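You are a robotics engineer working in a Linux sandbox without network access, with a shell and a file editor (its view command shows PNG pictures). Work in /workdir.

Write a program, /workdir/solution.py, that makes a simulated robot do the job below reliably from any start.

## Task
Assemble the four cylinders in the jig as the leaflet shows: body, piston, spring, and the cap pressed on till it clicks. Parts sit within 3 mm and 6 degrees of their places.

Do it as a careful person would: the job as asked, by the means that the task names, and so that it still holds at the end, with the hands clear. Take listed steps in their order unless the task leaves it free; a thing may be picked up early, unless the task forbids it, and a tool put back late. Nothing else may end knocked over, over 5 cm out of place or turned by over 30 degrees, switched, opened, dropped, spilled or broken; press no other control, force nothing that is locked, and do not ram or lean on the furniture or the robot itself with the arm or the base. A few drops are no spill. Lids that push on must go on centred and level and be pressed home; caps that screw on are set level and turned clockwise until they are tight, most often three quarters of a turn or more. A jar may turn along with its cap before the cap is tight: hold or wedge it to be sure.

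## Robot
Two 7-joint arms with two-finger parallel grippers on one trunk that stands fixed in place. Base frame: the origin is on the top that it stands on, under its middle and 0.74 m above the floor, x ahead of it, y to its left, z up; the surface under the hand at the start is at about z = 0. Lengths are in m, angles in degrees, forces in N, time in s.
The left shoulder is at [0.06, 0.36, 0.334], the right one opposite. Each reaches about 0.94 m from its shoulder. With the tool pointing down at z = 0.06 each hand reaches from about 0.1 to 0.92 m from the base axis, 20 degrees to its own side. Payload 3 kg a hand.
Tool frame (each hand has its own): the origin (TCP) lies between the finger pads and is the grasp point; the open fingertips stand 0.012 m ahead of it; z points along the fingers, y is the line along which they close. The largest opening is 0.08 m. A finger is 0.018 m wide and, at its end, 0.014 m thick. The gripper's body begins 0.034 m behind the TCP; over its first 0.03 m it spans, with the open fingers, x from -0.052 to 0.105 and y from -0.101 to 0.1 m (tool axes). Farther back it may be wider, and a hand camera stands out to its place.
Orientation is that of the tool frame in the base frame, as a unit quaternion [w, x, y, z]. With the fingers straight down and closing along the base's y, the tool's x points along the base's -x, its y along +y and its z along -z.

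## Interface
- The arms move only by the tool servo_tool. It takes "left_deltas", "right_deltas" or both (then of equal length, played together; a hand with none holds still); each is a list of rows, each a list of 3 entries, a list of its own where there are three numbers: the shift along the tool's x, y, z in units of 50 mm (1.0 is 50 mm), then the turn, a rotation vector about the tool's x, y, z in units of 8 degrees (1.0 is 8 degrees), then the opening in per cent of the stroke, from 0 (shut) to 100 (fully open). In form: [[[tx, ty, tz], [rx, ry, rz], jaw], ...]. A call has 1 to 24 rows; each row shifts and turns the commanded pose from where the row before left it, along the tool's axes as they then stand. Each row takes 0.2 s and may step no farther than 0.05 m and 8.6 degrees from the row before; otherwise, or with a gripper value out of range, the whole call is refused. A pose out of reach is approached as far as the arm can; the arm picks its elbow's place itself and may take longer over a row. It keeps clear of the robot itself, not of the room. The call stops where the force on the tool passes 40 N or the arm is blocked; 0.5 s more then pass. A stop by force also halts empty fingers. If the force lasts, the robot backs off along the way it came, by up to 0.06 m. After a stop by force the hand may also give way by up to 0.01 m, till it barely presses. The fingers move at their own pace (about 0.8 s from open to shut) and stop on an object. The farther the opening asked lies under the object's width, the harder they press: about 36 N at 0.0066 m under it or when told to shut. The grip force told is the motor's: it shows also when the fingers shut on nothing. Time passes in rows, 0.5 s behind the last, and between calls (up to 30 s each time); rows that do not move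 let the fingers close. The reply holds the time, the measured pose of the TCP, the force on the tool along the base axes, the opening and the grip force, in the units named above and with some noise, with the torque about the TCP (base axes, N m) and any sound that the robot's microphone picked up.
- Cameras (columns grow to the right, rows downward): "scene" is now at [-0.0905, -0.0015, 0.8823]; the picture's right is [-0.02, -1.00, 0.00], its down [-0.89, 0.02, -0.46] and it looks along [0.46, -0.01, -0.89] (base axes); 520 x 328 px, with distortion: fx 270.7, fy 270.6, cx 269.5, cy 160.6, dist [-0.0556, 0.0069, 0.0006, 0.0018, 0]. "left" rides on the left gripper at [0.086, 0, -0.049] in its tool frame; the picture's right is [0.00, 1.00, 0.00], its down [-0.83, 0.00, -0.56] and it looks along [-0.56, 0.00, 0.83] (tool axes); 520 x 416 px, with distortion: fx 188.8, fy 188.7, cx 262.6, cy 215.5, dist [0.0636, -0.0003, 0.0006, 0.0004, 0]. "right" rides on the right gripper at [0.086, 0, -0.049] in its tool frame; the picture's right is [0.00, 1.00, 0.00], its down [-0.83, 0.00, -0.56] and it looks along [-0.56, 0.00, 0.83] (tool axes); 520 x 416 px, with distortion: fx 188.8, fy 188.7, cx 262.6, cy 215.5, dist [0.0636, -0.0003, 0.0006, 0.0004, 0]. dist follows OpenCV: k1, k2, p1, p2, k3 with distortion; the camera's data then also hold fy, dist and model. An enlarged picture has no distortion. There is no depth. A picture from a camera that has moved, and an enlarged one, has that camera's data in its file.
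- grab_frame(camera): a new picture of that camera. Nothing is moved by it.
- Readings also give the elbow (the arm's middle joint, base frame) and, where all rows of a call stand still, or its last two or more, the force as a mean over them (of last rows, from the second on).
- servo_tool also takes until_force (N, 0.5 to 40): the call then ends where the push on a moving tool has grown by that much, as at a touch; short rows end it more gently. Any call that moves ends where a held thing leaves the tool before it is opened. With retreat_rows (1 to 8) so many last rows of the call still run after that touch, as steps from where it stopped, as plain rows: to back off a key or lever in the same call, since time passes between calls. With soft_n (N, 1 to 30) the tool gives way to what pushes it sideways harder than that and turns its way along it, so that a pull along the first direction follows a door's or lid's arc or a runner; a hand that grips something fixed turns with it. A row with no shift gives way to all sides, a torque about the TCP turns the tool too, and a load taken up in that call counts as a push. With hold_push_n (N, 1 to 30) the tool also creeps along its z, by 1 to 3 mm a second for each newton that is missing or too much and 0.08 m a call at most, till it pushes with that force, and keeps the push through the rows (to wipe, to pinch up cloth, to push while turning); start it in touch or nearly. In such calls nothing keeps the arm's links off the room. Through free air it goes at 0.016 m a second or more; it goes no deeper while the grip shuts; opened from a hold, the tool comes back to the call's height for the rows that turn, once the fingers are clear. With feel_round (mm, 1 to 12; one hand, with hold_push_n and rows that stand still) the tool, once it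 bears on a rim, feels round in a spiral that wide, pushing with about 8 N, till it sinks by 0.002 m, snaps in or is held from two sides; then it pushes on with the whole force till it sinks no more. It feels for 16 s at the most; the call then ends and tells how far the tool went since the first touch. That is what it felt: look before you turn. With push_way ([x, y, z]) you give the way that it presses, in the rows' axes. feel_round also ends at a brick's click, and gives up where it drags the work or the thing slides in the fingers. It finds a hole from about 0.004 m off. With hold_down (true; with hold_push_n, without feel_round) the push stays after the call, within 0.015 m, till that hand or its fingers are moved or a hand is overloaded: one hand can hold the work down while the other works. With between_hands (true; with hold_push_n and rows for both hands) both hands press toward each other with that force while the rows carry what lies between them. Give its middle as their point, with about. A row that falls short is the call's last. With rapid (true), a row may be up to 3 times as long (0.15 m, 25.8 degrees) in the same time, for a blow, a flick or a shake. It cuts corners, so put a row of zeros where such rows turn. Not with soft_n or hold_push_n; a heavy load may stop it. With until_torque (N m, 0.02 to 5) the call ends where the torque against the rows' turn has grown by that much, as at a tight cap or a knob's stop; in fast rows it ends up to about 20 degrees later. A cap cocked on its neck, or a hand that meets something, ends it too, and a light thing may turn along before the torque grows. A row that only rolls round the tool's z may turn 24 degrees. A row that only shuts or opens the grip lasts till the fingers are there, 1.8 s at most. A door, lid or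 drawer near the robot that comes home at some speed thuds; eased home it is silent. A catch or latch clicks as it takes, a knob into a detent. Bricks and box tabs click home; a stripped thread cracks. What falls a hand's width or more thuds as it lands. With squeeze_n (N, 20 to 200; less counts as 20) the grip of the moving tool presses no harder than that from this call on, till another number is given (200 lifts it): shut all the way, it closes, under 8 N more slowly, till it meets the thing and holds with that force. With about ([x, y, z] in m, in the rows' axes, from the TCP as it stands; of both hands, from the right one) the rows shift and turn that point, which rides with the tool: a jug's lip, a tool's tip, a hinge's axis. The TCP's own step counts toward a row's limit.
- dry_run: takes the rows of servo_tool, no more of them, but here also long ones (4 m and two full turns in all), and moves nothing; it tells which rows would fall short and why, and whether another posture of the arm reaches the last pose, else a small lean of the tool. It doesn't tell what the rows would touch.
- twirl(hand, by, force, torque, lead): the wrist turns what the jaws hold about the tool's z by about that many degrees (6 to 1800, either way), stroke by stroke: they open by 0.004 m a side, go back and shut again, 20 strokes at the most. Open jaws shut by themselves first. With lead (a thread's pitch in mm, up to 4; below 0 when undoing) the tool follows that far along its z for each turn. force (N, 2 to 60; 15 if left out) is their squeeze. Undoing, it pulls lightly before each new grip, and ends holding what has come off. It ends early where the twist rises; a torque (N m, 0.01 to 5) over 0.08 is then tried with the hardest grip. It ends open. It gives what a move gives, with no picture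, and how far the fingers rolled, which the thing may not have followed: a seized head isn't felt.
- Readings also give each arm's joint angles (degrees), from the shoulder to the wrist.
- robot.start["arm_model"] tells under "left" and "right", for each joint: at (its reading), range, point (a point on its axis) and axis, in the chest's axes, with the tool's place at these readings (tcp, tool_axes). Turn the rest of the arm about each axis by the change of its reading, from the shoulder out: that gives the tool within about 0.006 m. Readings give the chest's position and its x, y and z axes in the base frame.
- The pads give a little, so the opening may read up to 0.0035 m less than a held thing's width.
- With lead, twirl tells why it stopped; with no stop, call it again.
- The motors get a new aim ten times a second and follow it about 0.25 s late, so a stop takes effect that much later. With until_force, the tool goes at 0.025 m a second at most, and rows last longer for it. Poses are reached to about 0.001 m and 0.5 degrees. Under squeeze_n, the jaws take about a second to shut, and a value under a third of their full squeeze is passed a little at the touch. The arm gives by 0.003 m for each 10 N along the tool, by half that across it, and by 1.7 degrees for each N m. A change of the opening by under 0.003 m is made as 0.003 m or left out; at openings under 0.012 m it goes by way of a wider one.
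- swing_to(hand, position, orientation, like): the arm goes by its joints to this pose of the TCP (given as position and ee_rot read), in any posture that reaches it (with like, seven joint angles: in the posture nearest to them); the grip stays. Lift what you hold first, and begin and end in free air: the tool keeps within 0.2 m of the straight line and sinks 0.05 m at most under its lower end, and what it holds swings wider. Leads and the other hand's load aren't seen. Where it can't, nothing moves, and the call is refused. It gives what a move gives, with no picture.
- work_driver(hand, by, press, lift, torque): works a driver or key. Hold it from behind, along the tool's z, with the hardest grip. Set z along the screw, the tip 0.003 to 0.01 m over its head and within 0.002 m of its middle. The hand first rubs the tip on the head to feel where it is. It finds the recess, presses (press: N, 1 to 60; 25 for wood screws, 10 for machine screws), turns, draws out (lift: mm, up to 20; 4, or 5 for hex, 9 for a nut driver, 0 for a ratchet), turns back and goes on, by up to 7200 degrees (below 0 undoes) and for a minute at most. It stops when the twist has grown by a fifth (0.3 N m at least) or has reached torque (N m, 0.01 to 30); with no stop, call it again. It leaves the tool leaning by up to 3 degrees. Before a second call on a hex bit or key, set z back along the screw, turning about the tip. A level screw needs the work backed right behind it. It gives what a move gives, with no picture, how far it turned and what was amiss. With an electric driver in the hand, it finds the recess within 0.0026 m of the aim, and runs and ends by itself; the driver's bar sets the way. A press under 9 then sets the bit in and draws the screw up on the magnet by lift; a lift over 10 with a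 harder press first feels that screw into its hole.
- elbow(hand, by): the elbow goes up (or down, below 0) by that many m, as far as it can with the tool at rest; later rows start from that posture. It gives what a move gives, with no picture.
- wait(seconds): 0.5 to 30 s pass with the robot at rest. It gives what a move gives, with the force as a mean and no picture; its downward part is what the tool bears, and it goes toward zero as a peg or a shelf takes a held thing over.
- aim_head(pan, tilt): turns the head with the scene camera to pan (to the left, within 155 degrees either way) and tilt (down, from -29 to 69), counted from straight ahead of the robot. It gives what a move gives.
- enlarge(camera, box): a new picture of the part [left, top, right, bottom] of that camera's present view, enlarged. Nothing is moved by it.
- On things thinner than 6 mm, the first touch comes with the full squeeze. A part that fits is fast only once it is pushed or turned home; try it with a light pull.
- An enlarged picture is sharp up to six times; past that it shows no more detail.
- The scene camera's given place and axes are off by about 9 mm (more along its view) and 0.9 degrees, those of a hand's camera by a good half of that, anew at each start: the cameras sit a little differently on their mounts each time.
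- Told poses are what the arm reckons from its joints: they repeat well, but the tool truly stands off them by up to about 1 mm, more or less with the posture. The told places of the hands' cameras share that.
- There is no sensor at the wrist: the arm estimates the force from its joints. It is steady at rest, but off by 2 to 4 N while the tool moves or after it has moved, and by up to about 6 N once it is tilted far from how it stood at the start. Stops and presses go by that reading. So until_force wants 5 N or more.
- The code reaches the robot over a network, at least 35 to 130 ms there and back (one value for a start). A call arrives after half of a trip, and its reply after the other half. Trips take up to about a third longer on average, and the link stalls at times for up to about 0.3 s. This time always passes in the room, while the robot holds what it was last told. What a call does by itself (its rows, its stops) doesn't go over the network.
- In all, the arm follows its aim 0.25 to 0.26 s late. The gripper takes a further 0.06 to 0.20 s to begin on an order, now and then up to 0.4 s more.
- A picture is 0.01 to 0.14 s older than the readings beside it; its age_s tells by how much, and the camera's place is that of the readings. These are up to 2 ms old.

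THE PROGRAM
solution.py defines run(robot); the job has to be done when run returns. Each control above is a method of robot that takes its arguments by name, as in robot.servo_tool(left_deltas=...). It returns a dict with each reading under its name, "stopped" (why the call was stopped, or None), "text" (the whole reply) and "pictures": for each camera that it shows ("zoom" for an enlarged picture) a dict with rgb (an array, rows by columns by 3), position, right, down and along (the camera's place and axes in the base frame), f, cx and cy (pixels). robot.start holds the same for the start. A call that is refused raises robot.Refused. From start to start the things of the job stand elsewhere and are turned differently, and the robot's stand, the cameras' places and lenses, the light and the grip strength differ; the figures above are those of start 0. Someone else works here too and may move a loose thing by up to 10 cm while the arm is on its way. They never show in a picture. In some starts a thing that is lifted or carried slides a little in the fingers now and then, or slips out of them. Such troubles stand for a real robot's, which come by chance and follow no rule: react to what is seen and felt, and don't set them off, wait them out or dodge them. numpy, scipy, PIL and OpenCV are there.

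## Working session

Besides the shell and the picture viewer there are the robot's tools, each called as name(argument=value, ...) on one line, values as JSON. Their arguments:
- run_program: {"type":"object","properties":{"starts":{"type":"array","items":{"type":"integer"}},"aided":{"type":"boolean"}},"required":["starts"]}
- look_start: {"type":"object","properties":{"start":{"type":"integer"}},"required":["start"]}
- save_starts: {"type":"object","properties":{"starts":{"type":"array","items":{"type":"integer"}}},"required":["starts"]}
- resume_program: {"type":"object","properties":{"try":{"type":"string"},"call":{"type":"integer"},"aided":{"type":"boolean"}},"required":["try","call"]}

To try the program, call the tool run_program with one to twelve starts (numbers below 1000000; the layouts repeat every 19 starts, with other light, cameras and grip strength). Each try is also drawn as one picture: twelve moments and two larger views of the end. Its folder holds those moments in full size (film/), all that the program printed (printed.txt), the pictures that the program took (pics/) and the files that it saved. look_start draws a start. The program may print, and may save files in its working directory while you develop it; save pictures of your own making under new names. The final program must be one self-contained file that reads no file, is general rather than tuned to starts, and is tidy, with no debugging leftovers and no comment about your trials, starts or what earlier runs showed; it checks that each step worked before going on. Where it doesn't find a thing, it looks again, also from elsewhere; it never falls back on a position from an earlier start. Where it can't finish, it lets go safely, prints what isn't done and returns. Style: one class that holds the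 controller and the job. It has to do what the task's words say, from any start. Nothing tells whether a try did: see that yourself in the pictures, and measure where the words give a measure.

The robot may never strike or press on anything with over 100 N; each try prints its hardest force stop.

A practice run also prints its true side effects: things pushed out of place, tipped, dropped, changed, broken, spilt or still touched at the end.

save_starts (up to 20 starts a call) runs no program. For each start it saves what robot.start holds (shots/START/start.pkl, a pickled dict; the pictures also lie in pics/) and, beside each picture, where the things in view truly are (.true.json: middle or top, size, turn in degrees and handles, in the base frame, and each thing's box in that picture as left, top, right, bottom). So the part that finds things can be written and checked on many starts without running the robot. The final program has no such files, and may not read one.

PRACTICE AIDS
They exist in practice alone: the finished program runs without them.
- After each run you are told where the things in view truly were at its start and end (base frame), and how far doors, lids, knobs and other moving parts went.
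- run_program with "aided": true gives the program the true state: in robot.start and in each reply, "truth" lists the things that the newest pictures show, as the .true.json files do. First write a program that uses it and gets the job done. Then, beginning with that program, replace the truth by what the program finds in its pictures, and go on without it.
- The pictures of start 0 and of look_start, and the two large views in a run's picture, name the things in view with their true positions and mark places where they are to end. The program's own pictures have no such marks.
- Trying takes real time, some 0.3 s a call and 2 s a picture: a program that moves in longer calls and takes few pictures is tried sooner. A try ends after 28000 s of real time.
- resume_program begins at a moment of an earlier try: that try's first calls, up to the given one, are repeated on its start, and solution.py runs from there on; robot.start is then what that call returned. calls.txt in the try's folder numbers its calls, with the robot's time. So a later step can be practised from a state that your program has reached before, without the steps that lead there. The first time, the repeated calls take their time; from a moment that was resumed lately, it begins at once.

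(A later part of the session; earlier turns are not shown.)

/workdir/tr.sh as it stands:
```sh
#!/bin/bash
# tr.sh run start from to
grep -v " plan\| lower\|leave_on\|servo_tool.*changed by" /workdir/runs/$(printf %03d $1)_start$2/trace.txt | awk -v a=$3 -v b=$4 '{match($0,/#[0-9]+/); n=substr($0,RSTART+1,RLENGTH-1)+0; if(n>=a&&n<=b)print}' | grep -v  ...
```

run_program(starts=[6,12,13,14,16,17,2,8], aided=true)

```text
start 6: the program ran to its end; ended at 892 s after 559 calls; force stops 0; side effects: none; picture: runs/024_start6/film.png
truly, at the start (base frame, m): black cylinder body middle [0.375, 0.281, 0.041], turned -85.0 degrees; small silver piston middle [0.339, -0.136, 0.024], turned -80.0 degrees; red cylinder body middle [0.444, 0.42, 0.017], turned -68.0 degrees; large black piston middle [0.221, -0.157, 0.024], turned -80.0 degrees; return spring middle [0.515, 0.184, 0.007], turned -172.0 degrees; silver cylinder body middle [0.31, 0.366, 0.017], turned -68.0 degrees; large black piston middle [0.398, -0.126, 0.024], turned -80.0 degrees; return spring middle [0.467, -0.059, 0.007], turned -96.0 degrees; black cylinder body middle [0.377, 0.393, 0.017], turned -68.0 degrees; small silver piston middle [0.28, -0.147, 0.024], turned -80.0 degrees; blue end cap middle [0.232, -0.309, 0.01], turned -81.0 degrees; blue end cap middle [0.299, -0.298, 0.01], turned -81.0 degrees; blue end cap middle [0.366, -0.287, 0.01], turned -81.0 degrees; blue end cap middle [0.434, -0.276, 0.01], turned -81.0 degrees; leaflet middle [0.646, 0.026, 0.133], turned -92.0 degrees; pressure gauge middle [0.473, 0.537, 0.027], turned -90.0 degrees
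truly, at the end (base frame, m): black cylinder body middle [0.298, 0.182, 0.027], turned -99.0 degrees; red cylinder body middle [0.298, 0.114, 0.027], turned -144.0 degrees; return spring middle [0.297, 0.113, 0.029], turned -161.0 degrees; silver cylinder body middle [0.298, 0.046, 0.027], turned -24.0 degrees; return spring middle [0.298, 0.045, 0.029], turned -96.0 degrees; black cylinder body middle [0.298, -0.022, 0.027], turned -40.0 degrees; small silver piston middle [0.299, -0.023, 0.037], turned -71.0 degrees; return spring middle [0.298, 0.181, 0.029], turned 19.0 degrees; blue end cap middle [0.299, -0.023, 0.043], turned -21.0 degrees; blue end cap middle [0.298, 0.114, 0.043], turned -81.0 degrees; blue end cap middle [0.298, 0.182, 0.042], turned -21.0 degrees; blue end cap middle [0.299, 0.046, 0.043], turned -21.0 degrees
stacks [4, 4, 4, 4] pressed [0, 1, 2, 3] calls 559 pics 144 time 892.0 bumps 0 search_near@292 search_near@329 search_near@348

start 12: the program ran to its end; ended at 790 s after 482 calls; force stops 0; side effects: none; picture: runs/024_start12/film.png
truly, at the start (base frame, m): black cylinder body middle [0.368, 0.08, 0.041], turned -90.0 degrees; small silver piston middle [0.396, -0.308, 0.024], turned -83.0 degrees; return spring middle [0.488, -0.178, 0.007], turned -169.0 degrees; red cylinder body middle [0.387, 0.221, 0.017], turned -73.0 degrees; large black piston middle [0.277, -0.322, 0.024], turned -83.0 degrees; silver cylinder body middle [0.249, 0.179, 0.017], turned -73.0 degrees; large black piston middle [0.456, -0.3, 0.024], turned -83.0 degrees; black cylinder body middle [0.318, 0.2, 0.017], turned -73.0 degrees; small silver piston middle [0.337, -0.315, 0.024], turned -83.0 degrees; return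 spring middle [0.479, -0.103, 0.007], turned -103.0 degrees; blue end cap middle [0.279, -0.528, 0.01], turned -68.0 degrees; blue end cap middle [0.342, -0.502, 0.01], turned -68.0 degrees; blue end cap middle [0.405, -0.476, 0.01], turned -68.0 degrees; leaflet middle [0.642, -0.18, 0.133], turned -90.0 degrees; long green tray middle [0.366, -0.311, 0.005], turned -83.0 degrees; spring holder middle [0.413, -0.12, 0.009], turned -90.0 degrees
truly, at the end (base frame, m): black cylinder body middle [0.298, -0.018, 0.027], turned -106.0 degrees; small silver piston middle [0.299, -0.222, 0.037], turned -95.0 degrees; return spring middle [0.298, -0.154, 0.029], turned 176.0 degrees; red cylinder body middle [0.298, -0.086, 0.027], turned 93.0 degrees; return spring middle [0.299, -0.019, 0.029], turned 154.0 degrees; silver cylinder body middle [0.298, -0.154, 0.027], turned -102.0 degrees; large black piston middle [0.298, -0.154, 0.037], turned -146.0 degrees; return spring middle [0.298, -0.223, 0.029], turned 55.0 degrees; black cylinder body middle [0.298, -0.222, 0.027], turned 77.0 degrees; small silver piston middle [0.298, -0.018, 0.037], turned -131.0 degrees; return spring middle [0.298, -0.085, 0.029], turned -118.0 degrees; blue end cap middle [0.298, -0.222, 0.043], turned 8.0 degrees; blue end cap middle [0.298, -0.154, 0.043], turned -7.0 degrees; blue end cap middle [0.298, -0.086, 0.042], turned -8.0 degrees; blue end cap middle [0.298, -0.018, 0.043], turned -23.0 degrees
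stacks [4, 4, 4, 4] pressed [0, 1, 2, 3] calls 482 pics 129 time 790.1 bumps 0

start 13: the program ran to its end; ended at 799 s after 508 calls; force stops 0; side effects: none; picture: runs/024_start13/film.png
truly, at the start (base frame, m): black cylinder body middle [0.368, 0.28, 0.041], turned -90.0 degrees; small silver piston middle [0.406, -0.13, 0.024], turned -95.0 degrees; red cylinder body middle [0.377, 0.43, 0.017], turned -93.0 degrees; large black piston middle [0.286, -0.12, 0.024], turned -95.0 degrees; large black piston middle [0.466, -0.135, 0.024], turned -95.0 degrees; return spring middle [0.49, 0.112, 0.007], turned 164.0 degrees; black cylinder body middle [0.305, 0.433, 0.017], turned -93.0 degrees; small silver piston middle [0.346, -0.125, 0.024], turned -95.0 degrees; blue end cap middle [0.227, -0.285, 0.01], turned -84.0 degrees; blue end cap middle [0.295, -0.278, 0.01], turned -84.0 degrees; blue end cap middle [0.363, -0.271, 0.01], turned -84.0 degrees; blue end cap middle [0.43, -0.264, 0.01], turned -84.0 degrees; leaflet middle [0.64, 0.029, 0.133], turned -89.0 degrees; pressure gauge middle [0.473, 0.537, 0.027], turned -90.0 degrees; green air coupling middle [0.473, 0.593, 0.027], turned -90.0 degrees; exhaust silencer middle [0.451, 0.64, 0.029], turned -90.0 degrees
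truly, at the end (base frame, m): black cylinder body middle [0.298, 0.182, 0.027], turned -57.0 degrees; small silver piston middle [0.299, -0.022, 0.037], turned -109.0 degrees; return spring middle [0.298, 0.181, 0.029], turned -171.0 degrees; red cylinder body middle [0.298, 0.114, 0.027], turned -79.0 degrees; return spring middle [0.299, -0.022, 0.029], turned 39.0 degrees; silver cylinder body middle [0.298, 0.046, 0.027], turned -167.0 degrees; return spring middle [0.297, 0.115, 0.029], turned -167.0 degrees; black cylinder body middle [0.298, -0.022, 0.027], turned -152.0 degrees; blue end cap middle [0.299, -0.022, 0.043], turned -25.0 degrees; blue end cap middle [0.298, 0.115, 0.043], turned -54.0 degrees; blue end cap middle [0.298, 0.182, 0.043], turned -39.0 degrees; blue end cap middle [0.298, 0.046, 0.042], turned -25.0 degrees
stacks [4, 4, 4, 4] pressed [0, 1, 2, 3] calls 508 pics 130 time 798.8 bumps 0 put_down@339

start 14: the program ran to its end; ended at 756 s after 489 calls; force stops 0; side effects: none; picture: runs/024_start14/film.png
truly, at the start (base frame, m): black cylinder body middle [0.368, 0.23, 0.041], turned -90.0 degrees; small silver piston middle [0.414, -0.187, 0.024], turned -87.0 degrees; red cylinder body middle [0.534, 0.353, 0.017], turned -100.0 degrees; large black piston middle [0.294, -0.192, 0.024], turned -87.0 degrees; silver cylinder body middle [0.392, 0.379, 0.017], turned -100.0 degrees; large black piston middle [0.474, -0.184, 0.024], turned -87.0 degrees; black cylinder body middle [0.463, 0.366, 0.017], turned -100.0 degrees; small silver piston middle [0.354, -0.19, 0.024], turned -87.0 degrees; blue end cap middle [0.348, -0.313, 0.01], turned -90.0 degrees; blue end cap middle [0.416, -0.312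, 0.01], turned -90.0 degrees; blue end cap middle [0.484, -0.312, 0.01], turned -90.0 degrees; blue end cap middle [0.552, -0.311, 0.01], turned -90.0 degrees; leaflet middle [0.642, -0.03, 0.133], turned -90.0 degrees; pressure gauge middle [0.473, 0.487, 0.027], turned -90.0 degrees; long grey tray middle [0.463, 0.366, 0.005], turned -100.0 degrees; green air coupling middle [0.473, 0.543, 0.027], turned -90.0 degrees
truly, at the end (base frame, m): black cylinder body middle [0.298, 0.132, 0.027], turned -90.0 degrees; small silver piston middle [0.297, -0.072, 0.037], turned -73.0 degrees; return spring middle [0.298, 0.064, 0.029], turned -66.0 degrees; red cylinder body middle [0.298, 0.064, 0.027], turned -147.0 degrees; return spring middle [0.297, 0.132, 0.029], turned 55.0 degrees; silver cylinder body middle [0.297, -0.004, 0.027], turned -54.0 degrees; large black piston middle [0.297, -0.004, 0.037], turned -72.0 degrees; return spring middle [0.296, -0.072, 0.029], turned 172.0 degrees; black cylinder body middle [0.297, -0.072, 0.027], turned -146.0 degrees; blue end cap middle [0.298, 0.133, 0.043], turned -45.0 degrees; blue end cap middle [0.298, 0.064, 0.042], turned -15.0 degrees; blue end cap middle [0.297, -0.004, 0.043], turned -18.0 degrees; blue end cap middle [0.297, -0.072, 0.042], turned 15.0 degrees
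stacks [4, 4, 4, 4] pressed [0, 1, 2, 3] calls 489 pics 129 time 756.2 bumps 0

start 16: the program ran to its end; ended at 807 s after 502 calls; force stops 0; side effects: none; picture: runs/024_start16/film.png
truly, at the start (base frame, m): black cylinder body middle [0.378, 0.233, 0.041], turned -92.0 degrees; small silver piston middle [0.39, -0.166, 0.024], turned -89.0 degrees; return spring middle [0.576, 0.326, 0.007], turned 121.0 degrees; red cylinder body middle [0.404, 0.365, 0.017], turned -92.0 degrees; large black piston middle [0.27, -0.168, 0.024], turned -89.0 degrees; return spring middle [0.486, 0.034, 0.007], turned -40.0 degrees; silver cylinder body middle [0.261, 0.37, 0.017], turned -92.0 degrees; large black piston middle [0.45, -0.165, 0.024], turned -89.0 degrees; return spring middle [0.377, 0.106, 0.007], turned 100.0 degrees; black cylinder body middle [0.333, 0.368, 0.017], turned -92.0 degrees; small silver piston middle [0.33, -0.167, 0.024], turned -89.0 degrees; blue end cap middle [0.284, -0.309, 0.01], turned -102.0 degrees; blue end cap middle [0.35, -0.323, 0.01], turned -102.0 degrees; blue end cap middle [0.417, -0.337, 0.01], turned -102.0 degrees; blue end cap middle [0.483, -0.352, 0.01], turned -102.0 degrees; leaflet middle [0.642, -0.03, 0.133], turned -90.0 degrees
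truly, at the end (base frame, m): black cylinder body middle [0.298, 0.133, 0.027], turned -108.0 degrees; small silver piston middle [0.297, -0.072, 0.037], turned -88.0 degrees; return spring middle [0.296, -0.073, 0.029], turned 41.0 degrees; red cylinder body middle [0.298, 0.064, 0.027], turned -106.0 degrees; return spring middle [0.298, -0.004, 0.029], turned -56.0 degrees; silver cylinder body middle [0.299, -0.004, 0.027], turned -32.0 degrees; large black piston middle [0.299, -0.004, 0.037], turned -104.0 degrees; return spring middle [0.298, 0.134, 0.029], turned 99.0 degrees; black cylinder body middle [0.297, -0.072, 0.027], turned 149.0 degrees; return spring middle [0.298, 0.065, 0.029], turned -75.0 degrees; blue end cap middle [0.299, 0.133, 0.043], turned -104.0 degrees; blue end cap middle [0.298, 0.064, 0.042], turned -148.0 degrees; blue end cap middle [0.299, -0.004, 0.043], turned -58.0 degrees; blue end cap middle [0.297, -0.072, 0.042], turned 33.0 degrees
stacks [4, 4, 4, 4] pressed [0, 1, 2, 3] calls 502 pics 129 time 807.3 bumps 0

start 17: the program ran to its end; ended at 829 s after 513 calls; force stops 0; side effects: none; picture: runs/024_start17/film.png
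truly, at the start (base frame, m): black cylinder body middle [0.377, 0.178, 0.041], turned -95.0 degrees; small silver piston middle [0.372, -0.211, 0.024], turned -76.0 degrees; red cylinder body middle [0.394, 0.329, 0.017], turned -84.0 degrees; large black piston middle [0.255, -0.239, 0.024], turned -76.0 degrees; silver cylinder body middle [0.251, 0.315, 0.017], turned -84.0 degrees; large black piston middle [0.43, -0.197, 0.024], turned -76.0 degrees; return spring middle [0.484, 0.092, 0.007], turned 16.0 degrees; black cylinder body middle [0.323, 0.322, 0.017], turned -84.0 degrees; small silver piston middle [0.313, -0.225, 0.024], turned -76.0 degrees; blue end cap middle [0.349, -0.402, 0.01], turned -80.0 degrees; blue end cap middle [0.416, -0.391, 0.01], turned -80.0 degrees; blue end cap middle [0.483, -0.38, 0.01], turned -80.0 degrees; blue end cap middle [0.551, -0.368, 0.01], turned -80.0 degrees; leaflet middle [0.642, -0.078, 0.133], turned -91.0 degrees; pressure gauge middle [0.473, 0.437, 0.027], turned -90.0 degrees; green air coupling middle [0.473, 0.493, 0.027], turned -90.0 degrees
truly, at the end (base frame, m): black cylinder body middle [0.298, 0.082, 0.027], turned -93.0 degrees; small silver piston middle [0.299, 0.082, 0.037], turned -47.0 degrees; return spring middle [0.299, 0.013, 0.029], turned 112.0 degrees; red cylinder body middle [0.298, 0.014, 0.027], turned -42.0 degrees; large black piston middle [0.298, -0.053, 0.037], turned -61.0 degrees; return spring middle [0.3, 0.082, 0.029], turned 163.0 degrees; silver cylinder body middle [0.298, -0.053, 0.027], turned -69.0 degrees; large black piston middle [0.298, 0.014, 0.037], turned -61.0 degrees; return spring middle [0.298, -0.054, 0.029], turned -168.0 degrees; black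 cylinder body middle [0.298, -0.122, 0.027], turned 81.0 degrees; small silver piston middle [0.297, -0.122, 0.037], turned -46.0 degrees; return spring middle [0.297, -0.122, 0.029], turned -73.0 degrees; blue end cap middle [0.298, 0.083, 0.043], turned 159.0 degrees; blue end cap middle [0.298, 0.014, 0.043], turned -35.0 degrees; blue end cap middle [0.298, -0.054, 0.043], turned 25.0 degrees; blue end cap middle [0.297, -0.122, 0.043], turned -81.0 degrees
stacks [4, 4, 4, 4] pressed [0, 1, 2, 3] calls 513 pics 134 time 829.2 bumps 0 search_near@343

start 2: the program ran to its end; ended at 1018 s after 619 calls; force stops 0; side effects: none; picture: runs/024_start2/film.png
truly, at the start (base frame, m): black cylinder body middle [0.368, -0.02, 0.041], turned -90.0 degrees; small silver piston middle [0.428, -0.44, 0.024], turned -89.0 degrees; red cylinder body middle [0.405, 0.117, 0.017], turned -91.0 degrees; large black piston middle [0.308, -0.442, 0.024], turned -89.0 degrees; silver cylinder body middle [0.261, 0.119, 0.017], turned -91.0 degrees; large black piston middle [0.488, -0.44, 0.024], turned -89.0 degrees; return spring middle [0.483, -0.168, 0.007], turned 33.0 degrees; black cylinder body middle [0.333, 0.118, 0.017], turned -91.0 degrees; small silver piston middle [0.368, -0.441, 0.024], turned -89.0 degrees; return spring middle [0.507, -0.661, 0.007], turned 70.0 degrees; blue end cap middle [0.232, -0.559, 0.01], turned -98.0 degrees; blue end cap middle [0.299, -0.568, 0.01], turned -98.0 degrees; blue end cap middle [0.367, -0.577, 0.01], turned -98.0 degrees; blue end cap middle [0.434, -0.586, 0.01], turned -98.0 degrees; leaflet middle [0.648, -0.296, 0.133], turned -91.0 degrees; long green tray middle [0.398, -0.441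, 0.005], turned -89.0 degrees
truly, at the end (base frame, m): black cylinder body middle [0.298, -0.117, 0.027], turned -104.0 degrees; small silver piston middle [0.299, -0.322, 0.037], turned -59.0 degrees; return spring middle [0.51, 0.156, 0.007], turned 30.0 degrees; red cylinder body middle [0.298, -0.186, 0.027], turned -105.0 degrees; silver cylinder body middle [0.298, -0.255, 0.027], turned -120.0 degrees; large black piston middle [0.299, -0.255, 0.037], turned 104.0 degrees; black cylinder body middle [0.298, -0.322, 0.027], turned -105.0 degrees; return spring middle [0.3, -0.255, 0.029], turned 126.0 degrees; blue end cap middle [0.299, -0.118, 0.043], turned -7.0 degrees; blue end cap middle [0.298, -0.187, 0.043], turned -23.0 degrees; blue end cap middle [0.298, -0.255, 0.043], turned -37.0 degrees; blue end cap middle [0.434, -0.586, 0.01], turned -98.0 degrees
Not done: cylinder 4 from the left lacks spring, cap.
stacks [4, 4, 4, 2] pressed [0, 1, 2] calls 619 pics 147 time 1018.5 bumps 0 search_near@142 withdraw@184 withdraw@272 withdraw@289 search_near@391 put_down@407 put_down@420 measure@428 search_near@430 search_near@450 put_down@467 measure@475 search_near@478 put_down@500 withdraw@505

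start 8: the program ran to its end; ended at 1456 s after 1149 calls; force stops 0; side effects: none; picture: runs/024_start8/film.png
truly, at the start (base frame, m): black cylinder body middle [0.368, 0.23, 0.041], turned -90.0 degrees; small silver piston middle [0.427, -0.205, 0.024], turned -94.0 degrees; red cylinder body middle [0.431, 0.363, 0.017], turned -95.0 degrees; large black piston middle [0.307, -0.196, 0.024], turned -94.0 degrees; return spring middle [0.486, 0.268, 0.011], turned 65.0 degrees; silver cylinder body middle [0.287, 0.376, 0.017], turned -95.0 degrees; large black piston middle [0.486, -0.21, 0.024], turned -94.0 degrees; return spring middle [0.418, 0.146, 0.007], turned -122.0 degrees; black cylinder body middle [0.359, 0.369, 0.017], turned -95.0 degrees; small silver piston middle [0.367, -0.201, 0.024], turned -94.0 degrees; return spring middle [0.37, -0.061, 0.007], turned -100.0 degrees; blue end cap middle [0.271, -0.335, 0.01], turned -101.0 degrees; blue end cap middle [0.338, -0.348, 0.01], turned -101.0 degrees; blue end cap middle [0.405, -0.361, 0.01], turned -101.0 degrees; blue end cap middle [0.472, -0.373, 0.01], turned -101.0 degrees; leaflet middle [0.642, -0.03, 0.133], turned -90.0 degrees
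truly, at the end (base frame, m): black cylinder body middle [0.297, 0.132, 0.027], turned -75.0 degrees; small silver piston middle [0.298, -0.072, 0.037], turned -152.0 degrees; red cylinder body middle [0.298, 0.064, 0.027], turned -111.0 degrees; large black piston middle [0.299, 0.064, 0.037], turned -109.0 degrees; return spring middle [0.303, 0.002, 0.036], turned 34.0 degrees; silver cylinder body middle [0.298, -0.004, 0.027], turned -49.0 degrees; large black piston middle [0.295, -0.008, 0.039], turned -63.0 degrees; black cylinder body middle [0.298, -0.071, 0.027], turned -110.0 degrees; small silver piston middle [0.297, 0.133, 0.037], turned -49.0 degrees; return spring middle [0.295, -0.01, 0.039], turned -101.0 degrees; blue end cap middle [0.297, 0.132, 0.043], turned -102.0 degrees; blue end cap middle [0.298, 0.064, 0.043], turned -177.0 degrees; blue end cap middle [0.2, -0.004, 0.006], turned -100.0 degrees; blue end cap middle [0.472, -0.373, 0.01], turned -101.0 degrees
Not done: cylinder 3 from the left lacks cap.
 Not done: cylinder 4 from the left lacks spring, cap.
stacks [4, 4, 3, 2] pressed [0, 1] calls 1149 pics 354 time 1455.5 bumps 0 search_near@335 put_down@366 withdraw@427 search_all@392 search_all@473 search_all@555 insert@731 put_down@770 insert@785 put_down@824 insert@837 put_down@876 insert@889 put_down@928 insert@941 put_down@980 insert@993 put_down@1032 insert@1045 put_down@1084 insert@1097 put_down@1136 search_near@1141
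```

```bash
cd /workdir; wc -l src/*.py; ./tr.sh 24 2 380 510
```

```text
  100 src/00_head.py
  197 src/10_geom.py
   93 src/12_map.py
  172 src/14_shapes.py
   33 src/15_fit.py
  173 src/16_find.py
   59 src/17_grasp.py
  177 src/20_motion.py
  141 src/30_travel.py
   58 src/40_calib.py
   97 src/50_search.py
  239 src/60_handle.py
   57 src/70_job.py
 1596 total
    #381-383 t=600 measure[right, [<spring [428.6, 95.0, 11.0] ax[1.0, -0.03, 0.0]>], 0.0180, -1.9989] -> [<spring [430.9, 96.4, 11.0] ax[1.0, 0.0, 0.0]>] | off truth [0.9, 1.4, 1.0] tilt 90
    #383-391 t=614 grip[<spring [430.9, 96.4, 11.0] ax[1.0, 0.0, 0.0]>, right, [430.9, 96.4, 19.9], R(yaw 0 tilt -20)] -> None held None holds False
  #391-398 t=620 search_near[right, spring, [428.6, 95.0, 11.0]] -> None <spring [445.7, 94.4, 7.0] ax[1.0, 0.07, 0.0]>
#381-398 t=620 add_part[3] -> None stacks [3, 3, 3, 2] clicked []
    #398-400 t=625 measure[right, [<spring [445.7, 94.4, 7.0] ax[1.0, 0.07, 0.0]>], 0.0180, 94.0011] -> [<spring [446.4, 95.0, 7.0] ax[0.99, 0.1, 0.0]>] | off truth [0.4, 2.7, -3.0] tilt 90
    #400-407 t=638 grip[<spring [446.4, 95.0, 7.0] ax[0.99, 0.1, 0.0]>, right, [453.4, 95.7, 20.4], R(yaw 96 tilt 30)] -> None held <spring [-7.4, -7.0, 17.6] ax[-0.01, 1.0, -0.0]> holds True
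  #407-412 t=648 put_down[right] -> None
#398-412 t=648 add_part[3] -> None stacks [3, 3, 3, 2] clicked []
    #412-414 t=653 measure[right, [<spring [535.5, 141.2, 7.0] ax[-0.49, 0.87, 0.0]>], 0.0180, 119.4276] -> [<spring [533.6, 141.6, 7.0] ax[-0.5, 0.87, 0.0]>] | off truth [1.1, 2.7, 0.0] tilt 90
    #414-420 t=665 grip[<spring [533.6, 141.6, 7.0] ax[-0.5, 0.87, 0.0]>, right, [533.6, 141.6, 15.9], R(yaw 120 tilt -20)] -> None held <spring [-9.8, -0.0, 13.0] ax[0.94, 0.0, -0.34]> holds True
  #420-425 t=673 put_down[right] -> None
#412-425 t=673 add_part[3] -> None stacks [3, 3, 3, 2] clicked []
    #428-430 t=683 measure[left, [<spring [523.4, 136.4, 0.0] UP>], 0.0180, -0.0000] -> None
  #430-437 t=689 search_near[left, spring, [523.4, 136.4, 0.0]] -> None <spring [491.4, 145.8, 7.0] ax[0.9, 0.44, 0.0]>
#425-437 t=689 add_part[3] -> None stacks [3, 3, 3, 2] clicked []
    #438-442 t=703 measure[right, [<spring [491.4, 145.8, 7.0] ax[0.9, 0.44, 0.0]>], 0.0180, -153.9989] -> [<spring [491.4, 147.6, 7.0] ax[0.88, 0.47, 0.0]>] | off truth [-1.5, 0.8, 0.0] tilt 90
    #442-450 t=717 grip[<spring [491.4, 147.6, 7.0] ax[0.88, 0.47, 0.0]>, right, [503.7, 154.1, 15.9], R(yaw -152 tilt -20)] -> None held None holds False
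  #450-459 t=729 search_near[right, spring, [491.4, 145.8, 7.0]] -> None <spring [488.8, 148.7, 7.0] ax[0.9, 0.44, 0.0]>
#437-459 t=729 add_part[3] -> None stacks [3, 3, 3, 2] clicked []
    #459-461 t=732 measure[right, [<spring [488.8, 148.7, 7.0] ax[0.9, 0.44, 0.0]>], 0.0180, 26.0011] -> [<spring [489.8, 150.7, 7.0] ax[0.9, 0.44, 0.0]>] | off truth [-0.9, 2.8, 0.0] tilt 90
    #461-467 t=746 grip[<spring [489.8, 150.7, 7.0] ax[0.9, 0.44, 0.0]>, right, [489.8, 150.7, 15.9], R(yaw 26 tilt -20)] -> None held <spring [-10.8, -0.0, 14.3] ax[0.94, 0.01, -0.35]> holds True
  #467-473 t=758 put_down[right] -> None
#459-473 t=758 add_part[3] -> None stacks [3, 3, 3, 2] clicked []
    #475-478 t=773 measure[left, [<spring [523.1, 135.4, 0.0] UP>], 0.0180, -105.0000] -> None
  #478-487 t=784 search_near[left, spring, [523.1, 135.4, 0.0]] -> None <spring [510.9, 151.9, 7.0] ax[-0.5, 0.87, 0.0]>
#473-487 t=784 add_part[3] -> None stacks [3, 3, 3, 2] clicked []
    #490-494 t=798 measure[right, [<spring [510.9, 151.9, 7.0] ax[-0.5, 0.87, 0.0]>], 0.0180, 120.0011] -> [<spring [510.9, 154.7, 7.0] ax[-0.47, 0.88, 0.0]>] | off truth [-0.4, 0.9, 0.0] tilt 90
    #494-500 t=812 grip[<spring [510.9, 154.7, 7.0] ax[-0.47, 0.88, 0.0]>, right, [510.9, 154.7, 15.9], R(yaw 118 tilt -20)] -> None held <spring [-11.1, -0.0, 12.9] ax[0.94, 0.01, -0.34]> holds True
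  #500-505 t=820 put_down[right] -> None
#487-505 t=820 add_part[3] -> None stacks [3, 3, 3, 2] clicked []
          #505-507 t=826 withdraw[right] -> None
    #505-511 t=830 measure[right, [<cap [231.3, -559.7, 4.0] UP>], 0.0180, -45.0000] -> [<cap [232.4, -558.9, 4.0] UP>] | off truth [0.4, 0.1, 0.0] tilt 0
#505-529 t=860 add_part[0] -> None stacks [4, 3, 3, 2] clicked []
```

```bash
cd /workdir; cat src/00_head.py src/70_job.py
```

```text
"""Assembles four pneumatic cylinders in their jig: bodies, pistons, springs, caps."""
import functools
import heapq
import itertools
import re
from types import SimpleNamespace

import cv2
import numpy as np
from scipy import ndimage
from scipy.optimize import least_squares, minimize
from scipy.spatial.transform import Rotation

HANDS = ("left", "right")
UP = np.array([0.0, 0.0, 1.0])
STROKE = 0.08
CAMERA_ON_TOOL = np.array([0.086, 0.0, -0.049])
CAMERA_AXES = Rotation.from_euler("YZ", [-34.21, 90], degrees=True).as_matrix()

# Directions in colour space; the cameras draw brightness more sharply than hue.
YELLOW = np.array([0.0, 1.0, -1.0])
GREY = np.array([0.3, 0.59, 0.11], np.float32)
EDGE_COLOURS = np.array([GREY, [0.15, -0.15, 0], [-0.075, -0.075, 0.15]]).T

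# The jig, in the frame of its label strip: x toward the seats, y along their row.
STRIP_HEIGHT = 0.014
SEAT_PITCH = 0.068
SEAT_BEHIND_STRIP = 0.0365
STRIP_SIZE = (0.016, 0.250)
LABEL_SIZE = (0.011, 0.032)
PLATE_MIDDLE, PLATE_SIZE, PLATE_HEIGHT = (0.032, 0, 0), (0.083, 0.281), 0.019

# Sections of the round things as (radius, height) in mm, counterclockwise.
BODY_OUTSIDE = [(0, 0), (20, 0.3), (20, 24.4), (19.4, 25), (15.7, 25), (14.85, 24.2)]
ROD = [(4, 4.6), (4, 36), (2.75, 39), (0, 39)]
SECTIONS = {
    "narrow body": BODY_OUTSIDE + [(14.85, 22), (12.7, 22), (11.85, 20.5), (11.85, 3), (0, 3)],
    "wide body": BODY_OUTSIDE + [(14.85, 3), (0, 3)],
    "small piston": [(0, 0), (11.5, 0.3), (11.5, 4.6)] + ROD,
    "large piston": [(0, 0), (14.5, 0.3), (14.5, 4.6)] + ROD,
    "spring": [(5.5, 0), (7, 0), (7, 14), (5.5, 14)],
    "coil": [(5.4, 0), (7, 0)],
    "cap": [(4.5, 0), (14.6, 0), (14.6, 3.1), (19.3, 3.1), (19.9, 3.7), (19.9, 11.3), (19.3, 12), (4.5, 12)],
    "seat": [(25.5, 0), (25.5, 5), (22.8, 5), (20.7, 3), (20.7, 0)]}

# The parts: section, colour, a spot on the face that shows it (radius, height), the height of the grip,
# the width there, and the tilts at which it can lie.
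PARTS = {
    "black body": ("narrow body", "black", (0.0175, 0.025), 0.022, 0.040, (90, 180)),
    "red body": ("wide body", "red", (0.0175, 0.025), 0.022, 0.040, (90, 180)),
    "silver body": ("wide body", "silver", (0.0175, 0.025), 0.022, 0.040, (90, 180)),
    "cap": ("cap", "blue", (0.012, 0.012), 0.0105, 0.040, (180,)),
    "silver piston": ("small piston", "silver", (0.008, 0.0046), 0.032, 0.008, (103,)),
    "black piston": ("large piston", "black", (0.010, 0.0046), 0.032, 0.008, (108,)),
    "spring": ("spring", "silver", (0.0062, 0.0135), 0.007, 0.014, (90,))}
COIL_PITCH, COIL_SLANT = 0.00235, 4

# The score from which on a sighting counts: in a search, and at a close look.
SEARCH_SCORE, CLOSE_SCORE = 0.45, 0.32

# Body, piston, spring and cap: the height of the part's foot where it can first touch and where it is let go,
# and the score from which on it counts as seen in its place.
STEPS = [(0.019, 0.014, 0.45), (0.039, 0.017, 0.4), (0.056, 0.040, 0.55), (0.056, 0.037, 0.45)]
SPRING_AT_REST = 0.0216

# The tilts at which the hand can work just over the bench.
TILT_RANGE = (-22, 46)

# Room (degrees) that each joint should keep from the ends of its range.
JOINT_ROOM = np.radians([20, 15, 20, 20, 18, 15, 25])
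JOINT_LEAST_ROOM = np.radians([8, 8, 8, 3, 6, 6, 8])
EASY_REACH = 0.68
PARKED = np.radians([0, -32, 0, 95, 0, 117, 0])

# The strain of a posture up to which a part is fitted, and what it counts to set a part down for a new grasp instead.
MOST_STRAIN, REGRASP_COST = 3.0, 6.0

# The fingers' opening beyond a part's width, their opening for pressing a cap, and the lean at which a part still goes in.
JAW_ROOM, PRESS_OPENING, MOST_LEAN = 0.013, 0.014, 10

# The last stretch of the way to a grasp, which runs along the fingers.
APPROACH = 0.018

# Tries for each step, and the shift and height of the stands for each new search of the whole station.
TRIES_PER_STEP = 8
SEARCH_STANDS = [(0.04, 0.3), (-0.04, 0.27), (0.08, 0.33)]

# Views of the label strip for calibrating a hand camera: roll, tilt, distance and shift of the aim.
CALIBRATION_STANDS = [(0, 30, 0.2, (0, -0.08)), (0, 20, 0.17, (0, 0.09)), (-60, 0, 0.14, (0.04, 0.05)),
                      (0, -10, 0.11, (0.04, 0)), (60, 0, 0.14, (0.02, -0.04)), (120, 0, 0.14, (0, 0.04))]

# The map of heights: its corner, its cells' size and number.
MAP_CORNER, MAP_CELL, MAP_SHAPE = np.array([-0.4, -1.1]), 0.0025, (600, 880)
FOOT_RADIUS = 0.113
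STATION_HALF_WIDTH, WALL_BEHIND_STRIP = 0.6, 0.485
TRAY_FLOOR, TRAY_RIM, CHUTE_FLOOR, TALLEST = 0.004, 0.011, 0.028, 0.27

# The hand as boxes (low and high corner) in the tool frame: body, side block, camera, wrist.
HAND_BOXES = [((-0.022, -0.102, -0.12), (0.022, 0.102, -0.034)), ((-0.053, -0.016, -0.085), (-0.02, 0.016, -0.043)),
              ((0.07, -0.013, -0.082), (0.106, 0.013, -0.047)), ((-0.045, -0.045, -0.22), (0.045, 0.045, -0.105))]

    # ---------------------------------------------------------------- the job

    def add_part(self, seat):
        """One try at fetching the next part for a seat and fitting it."""
        name = self.wanted[seat][len(self.stacks[seat])]
        if self.search_stands and not any(thing.name == name for thing in self.parts):
            self.search_all()
        choices = [thing for thing in self.parts if thing.name == name]
        if not choices:
            return
        missing = self.missing(name)
        hand = self.pick(min(choices, key=lambda thing: gap(thing, self.seats[seat]) + (not stands(thing))), seat)
        if self.holds(hand) and lean_left(self.held[hand]) < MOST_LEAN and self.insert(hand, seat):
            self.leave_on(hand, seat)
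        elif self.holds(hand):
            self.put_down(hand)
        if self.missing(name) > missing:
            self.held[hand] = None
            self.search_near(hand, name, self.last_seen)

    def assemble(self):
        """All bodies, then all pistons, all springs and all caps, each cap pressed home at once."""
        for step, seat in itertools.product(range(4), range(4)):
            for _ in range(TRIES_PER_STEP):
                if len(self.stacks[seat]) == step:
                    self.add_part(seat)
                if len(self.stacks[seat]) == 4 and seat not in self.pressed:
                    self.press(seat)

    def finish(self):
        """Sets down what is still held, raises both arms and tells what is not done."""
        for hand in HANDS:
            try:
                if self.holds(hand):
                    self.put_down(hand)
                self.park(hand)
            except (RuntimeError, self.robot.Refused) as trouble:
                print(f"While clearing away: {trouble}.")
        if not self.stacks:
            print("Not done: no cylinder is assembled.")
        for seat, stack in enumerate(self.stacks):
            if seat not in self.pressed:
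                lacking = ", ".join(self.wanted[seat][len(stack):]) or "its cap's click"
                print(f"Not done: cylinder {seat + 1} from the left lacks {lacking}.")

    def work(self):
        try:
            self.survey()
            self.assemble()
        except (RuntimeError, self.robot.Refused) as trouble:
            print(f"Stopped: {trouble}.")
        self.finish()


def run(robot):
    Assembler(robot).work()
```

```bash
cd /workdir; cat src/60_handle.py
```

```text
    # ---------------------------------------------------------------- handling

    def crowding(self, place, axes, fingers):
        """A cost for how far the fingers reach into what stands about, and for how near the hand comes to it."""
        points = place + fingers @ axes.T
        into = np.clip(self.heights[map_cells(points)] - points[:, 2], 0, 0.02)
        return 500 * into.max() + 3000 * into.mean() + 400 * max(0.006 - self.tool_room(place, axes, self.hand_skin), 0)

    def plan(self, options, opening, taken=None, most_strain=np.inf):
        """The best of some poses (cost, hand, place, axes) low over the bench, as (hand, place, axes, joints), or None."""
        def fingers(place, axes):
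            return finger_skin(opening, opening_for(taken, place, axes) if taken else 0.0)

        approach = APPROACH if taken else 0.0
        options = [(cost + self.crowding(place, axes, fingers(place, axes)) + 0.6 * self.is_parked(hand), hand, place, axes)
                   for cost, hand, place, axes in options]
        for hand, place, axes, joints in itertools.islice(self.easiest(options), 200):
            if self.strain(hand, joints) < most_strain and self.arm_room(hand, joints) > 0:
                hover = self.hover_over(hand, place - approach * axes[:, 2], axes, joints)
                if hover and self.route(hand, PARKED, hover[2]):
                    return hand, place, axes, joints
        return None

    def hover_over(self, hand, place, axes, joints):
        """The lowest clear pose over this one from which there is a way up, as (place, axes, joints), or None."""
        for rise in (0.02, 0.035, 0.05, 0.07, 0.1, 0.14):
            path = self.follow(hand, joints, [(place + UP * rise, axes)])
            if path and self.is_clear(hand, path[-1:], 0.01) and self.lane(hand, path[-1], 0.15, 0):
                return place + UP * rise, axes, path[-1]
        return None

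    def come_over(self, hand, place, axes, joints):
        hover = self.hover_over(hand, place, axes, joints)
        return hover is not None and self.travel(hand, *hover)

    def lower(self, hand, place, axes, stretch):
        """Goes down to a pose, feeling its way over the last stretch; returns by how much it stayed above."""
        if self.pose(hand)[0][2] < (place + stretch)[2] or self.glide(hand, place + stretch, axes, step=0.005, until_force=10):
            self.glide(hand, place, axes, step=0.00125, until_force=6)
        return self.pose(hand)[0][2] - place[2]

    def rise(self, hand, by):
        self.glide(hand, self.pose(hand)[0] + UP * by, step=0.012)

    def holds(self, hand):
        held = self.held[hand]
        return held is not None and -0.004 < self.state[f"{hand}_opening"] - held.width < 0.002 + 0.005 * (held.name == "spring")

    def let_go(self, hand):
        self.set_jaw(hand, self.state[f"{hand}_opening"] + 0.012)
        self.held[hand] = None

    def seat_cost(self, hand, seat, tilt):
        """How awkward it is for a hand to work over a seat at this tilt; at worst it sets the part down again."""
        options = [(0, hand, self.seats[seat].place + UP * 0.04, tool_axes(yaw, tilt)) for yaw in range(0, 360, 30)]
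        choice = self.plan(options, PRESS_OPENING, most_strain=MOST_STRAIN - 0.5)
        return REGRASP_COST if choice is None else self.strain(hand, choice[3])

    def plan_grasp(self, thing, seat, hands):
        """The grasp that suits both the part's place and its seat, or None; one like those that failed comes last."""
        options = []
        for (cost, place, axes, held), hand in itertools.product(grasps(thing), hands):
            cost += self.seat_cost(hand, seat, round(righting_tilt(held))) if lean_left(held) < MOST_LEAN else REGRASP_COST
            for failed_hand, failed_place, failed_axes, _ in self.failed_grasps:
                apart, twisted = np.linalg.norm(place - failed_place), 3 - np.trace(axes.T @ failed_axes)
                cost += (failed_hand == hand and apart < 0.035) + 4 * np.exp(-(apart / 0.012) ** 2 - twisted / 0.1)
            options.append((cost, hand, place, axes))
        return self.plan(options, thing.width + JAW_ROOM, taken=thing)

    def pick(self, thing, seat):
        """Tries to take a part up, after a close look at it; returns the hand that tried."""
        self.parts, self.last_seen = [other for other in self.parts if other is not thing], thing.place
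        self.update_map()
        choice = self.plan_grasp(thing, seat, HANDS)
        if choice is None:
            self.doubted.append(thing)
            return min(HANDS, key=self.is_parked)
        hand, _, axes, joints = choice
        self.update_map([thing])
        self.take_turn(hand)
        seen = self.measure(hand, [thing], 0.018, azimuth(-axes[:, 0]), joints)
        self.update_map()
        exact = seen and self.plan_grasp(seen[0], seat, [hand])
        if exact:
            self.grip(seen[0], *exact)
        else:
            self.doubted.append(thing)
        if not self.holds(hand):
            self.failed_grasps.append(exact or choice)
            self.update_map([thing])
        return hand

    def grip(self, thing, hand, place, axes, joints):
        """Shuts the fingers on a part, if they get down beside it, and lifts it."""
        approach = -APPROACH * axes[:, 2]
        self.set_jaw(hand, opening_for(thing, place, axes))
        if not self.come_over(hand, place + approach, axes, joints):
            return
        short = self.lower(hand, place, axes, approach)
        if self.state["stopped"]:
            self.rise(hand, 0.001)
        if short < 0.007:
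            held = self.held[hand] = as_held(thing, *self.pose(hand))
            held.place[1] -= (held.place + held.axis * held.grip)[1]
            self.set_jaw(hand, 0, squeeze_n=30)
            if not self.holds(hand):
                self.let_go(hand)
        raised = self.pose(hand)[0] + UP * 0.014
        self.servo(hand, self.rows(hand, [(raised, axes), (raised - 0.025 * axes[:, 2], axes)], 0.01))

    def bare_spots(self, hand):
        """Spots of bare bench around the jig, with room about them and in good reach of both arms: (cost, spot), best first."""
        room = ndimage.distance_transform_edt(self.heights < 0.001)[::8, ::8].ravel() * MAP_CELL
        spots = map_places()[::8, ::8].reshape(-1, 3)
        costs = 5 * np.linalg.norm(spots - self.pose(hand)[0], axis=1) - 80 * np.minimum(room, 0.05) + 20 * (room < 0.025)
        costs += 9 * ((spots[:, 0] < 0.15) | (spots[:, 0] > self.jig[hand][0] + 0.26))
        costs += sum(15 * np.maximum(abs(np.linalg.norm(self.outward(arm, spots), axis=1) - 0.56) - 0.18, 0) for arm in HANDS)
        return [(costs[k] - costs.min(), spots[k]) for k in np.argsort(costs)[:120:2]]

    def put_down(self, hand):
        """Sets the held part on bare bench, as nearly upright as can be, and lists it there."""
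        held, tilt = self.held[hand], righting_tilt(self.held[hand])
        height = max(setting_height(held) - 0.001, lowest_tcp(tilt))
        for _ in range(3):
            choice = self.plan([(cost, hand, spot + UP * height, tool_axes(yaw, tilt)) for cost, spot in self.bare_spots(hand)
                                for yaw in range(0, 360, 30)], held.width + JAW_ROOM)
            if choice and self.come_over(*choice):
                break
        else:
            raise RuntimeError(f"there is no room to set a {held.name} down")
        self.lower(*choice[:3], UP * 0.012)
        if self.holds(hand):
            thing = carried(held, *self.pose(hand))
            self.parts.append(resting(thing.name, middle_of(thing) * [1, 1, 0], 90 * (not stands(thing)), azimuth(thing.axis)))
        self.let_go(hand)
        self.rise(hand, 0.04)
        self.update_map()

    # ---------------------------------------------------------------- fitting

    def rigid_stack(self, seat):
        """What shows a clean outline on a seat."""
        return self.stacks[seat][3:] or self.stacks[seat][:2] or [self.seats[seat]]

    def locate_seat(self, hand, seat, axes, joints):
        """Measures a seat with what stands on it, as this hand reckons; tells whether it was seen."""
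        for turn in (0, 90):
            seen = self.measure(hand, self.rigid_stack(seat), 0.006, azimuth(-axes[:, 0]) + turn, joints)
            if seen is not None:
                for thing in [self.seats[seat]] + self.stacks[seat]:
                    thing.place[:2] = seen[0].place[:2]
                return True
        return False

    def line_up(self, hand, seat):
        """Looks how the held part now sits in the fingers; returns where over the seat its foot has to go.

        Across the fingers the part and the seat are taken from one picture, so that the camera's errors cancel.
        """
        place, axes = self.pose(hand)
        thing, below, across = carried(self.held[hand], place, axes), self.rigid_stack(seat), axes[:, 1]
        corners = 0.027 * box_skin(-np.ones(3), np.ones(3), 2)
        view = self.enlarge(hand, np.vstack([middle_of(thing) + corners, below[0].place + corners]))
        fitted = fit_held(view, thing, place, across)
        view.screens = [fitted or thing]
        seen = refine([view], below, np.c_[[across, np.cross(across, UP)], np.zeros((2, 3))])
        if fitted is None or scorer([view], seen, 0.0004)()[0] < 0.35:
            return self.seats[seat].place
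        self.held[hand] = in_tool(fitted, place, axes)
        return self.seats[seat].place + across * (across @ (seen[0].place - below[0].place))

    def upright_over(self, hand, spot, height, axes):
        """The tool pose, nearest to these axes, that holds its part upright with the foot at a height over a spot."""
        held = self.held[hand]
        axes = turned(np.cross(axes @ held.axis, UP)) @ axes
        return np.append(spot[:2], height) - axes @ held.place, axes

    def insert(self, hand, seat):
        """Lowers the held part into its place on a seat; tells whether it went in."""
        held, (entry, home, _) = self.held[hand], STEPS[len(self.stacks[seat])]
        poses = [self.upright_over(hand, self.seats[seat].place, home + 0.002, tool_axes(yaw, righting_tilt(held)))
                 for yaw in range(0, 360, 15)]
        choice = self.plan([(0, hand, *pose) for pose in poses], held.width + JAW_ROOM, most_strain=MOST_STRAIN)
        if choice is None:
            return False
        axes, joints = choice[2:]
        if not self.locate_seat(hand, seat, axes, joints) or not self.holds(hand):
            return False
        if not self.come_over(hand, *self.upright_over(hand, self.seats[seat].place, entry - 0.015, axes), joints):
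            return False
        depth, enough = home - 0.002 * (held.name != "spring"), (entry - home) / 2 + 0.0015
        for offset in [np.zeros(3), *0.0015 * spokes(UP, np.cross(axes[:, 1], UP), 6)[[0, 3, 1, 4, 2, 5]]]:
            if not self.holds(hand):
                return False
            place, axes = self.upright_over(hand, self.line_up(hand, seat) + offset, depth, axes)
            self.glide(hand, np.append(place[:2], self.pose(hand)[0][2]), axes)
            if self.lower(hand, place, axes, UP * (entry - home + 0.006)) > enough and "body" in held.name and self.holds(hand):
                self.stay(hand, hold_push_n=10, feel_round=4, push_way=(-UP @ axes).tolist())
            if self.pose(hand)[0][2] - place[2] < enough:
                return self.holds(hand)
            self.rise(hand, 0.008)
        self.rise(hand, 0.03)
        return False

    def leave_on(self, hand, seat):
        """Lets an inserted part go, and counts it as fitted once it is seen in its place."""
        stack, name = self.stacks[seat], self.held[hand].name
        _, home, score = STEPS[len(stack)]
        thing = make_thing(name, np.append(self.seats[seat].place[:2], SPRING_AT_REST if name == "spring" else home))
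        self.last_seen = thing.place
        self.let_go(hand)
        self.rise(hand, 0.04)
        self.update_map([thing])
        (place, axes), region = self.pose(hand), middle_of(thing) + 0.033 * box_skin(-np.ones(3), np.ones(3), 2)
        for turn in (0, 60, -60):
            there = not turn or self.go_to_best([(0, hand, place, turned(UP * np.radians(turn)) @ axes)])
            if there and presence(self.enlarge(hand, region), thing, stack[:2]) > score:
                stack.append(thing)
                return

    def press(self, seat):
        """Presses a cap on with the fingertips on both sides of the rod, gently at first, till it clicks."""
        cap, above = self.stacks[seat][-1], UP * (self.stacks[seat][-1].height + 0.025)
        choice = self.plan([(0, hand, cap.place + above, tool_axes(yaw)) for hand in HANDS for yaw in range(0, 360, 15)], PRESS_OPENING)
        if choice is None:
            return
        hand, _, axes, joints = choice
        self.take_turn(hand)
        self.set_jaw(hand, PRESS_OPENING)
        if not self.locate_seat(hand, seat, axes, joints) or not self.come_over(hand, cap.place + above, axes, joints):
            return
        if self.lower(hand, cap.place + above - UP * 0.016, axes, UP * 0.007) < 0.008:
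            for _ in range(10):
                if self.state[f"{hand}_ft_force"][2] > (20 if seat in self.clicked else 31):
                    break
                self.glide(hand, self.pose(hand)[0] - UP * 0.0015)
            self.pressed |= self.clicked & {seat}
        self.rise(hand, 0.04)
```

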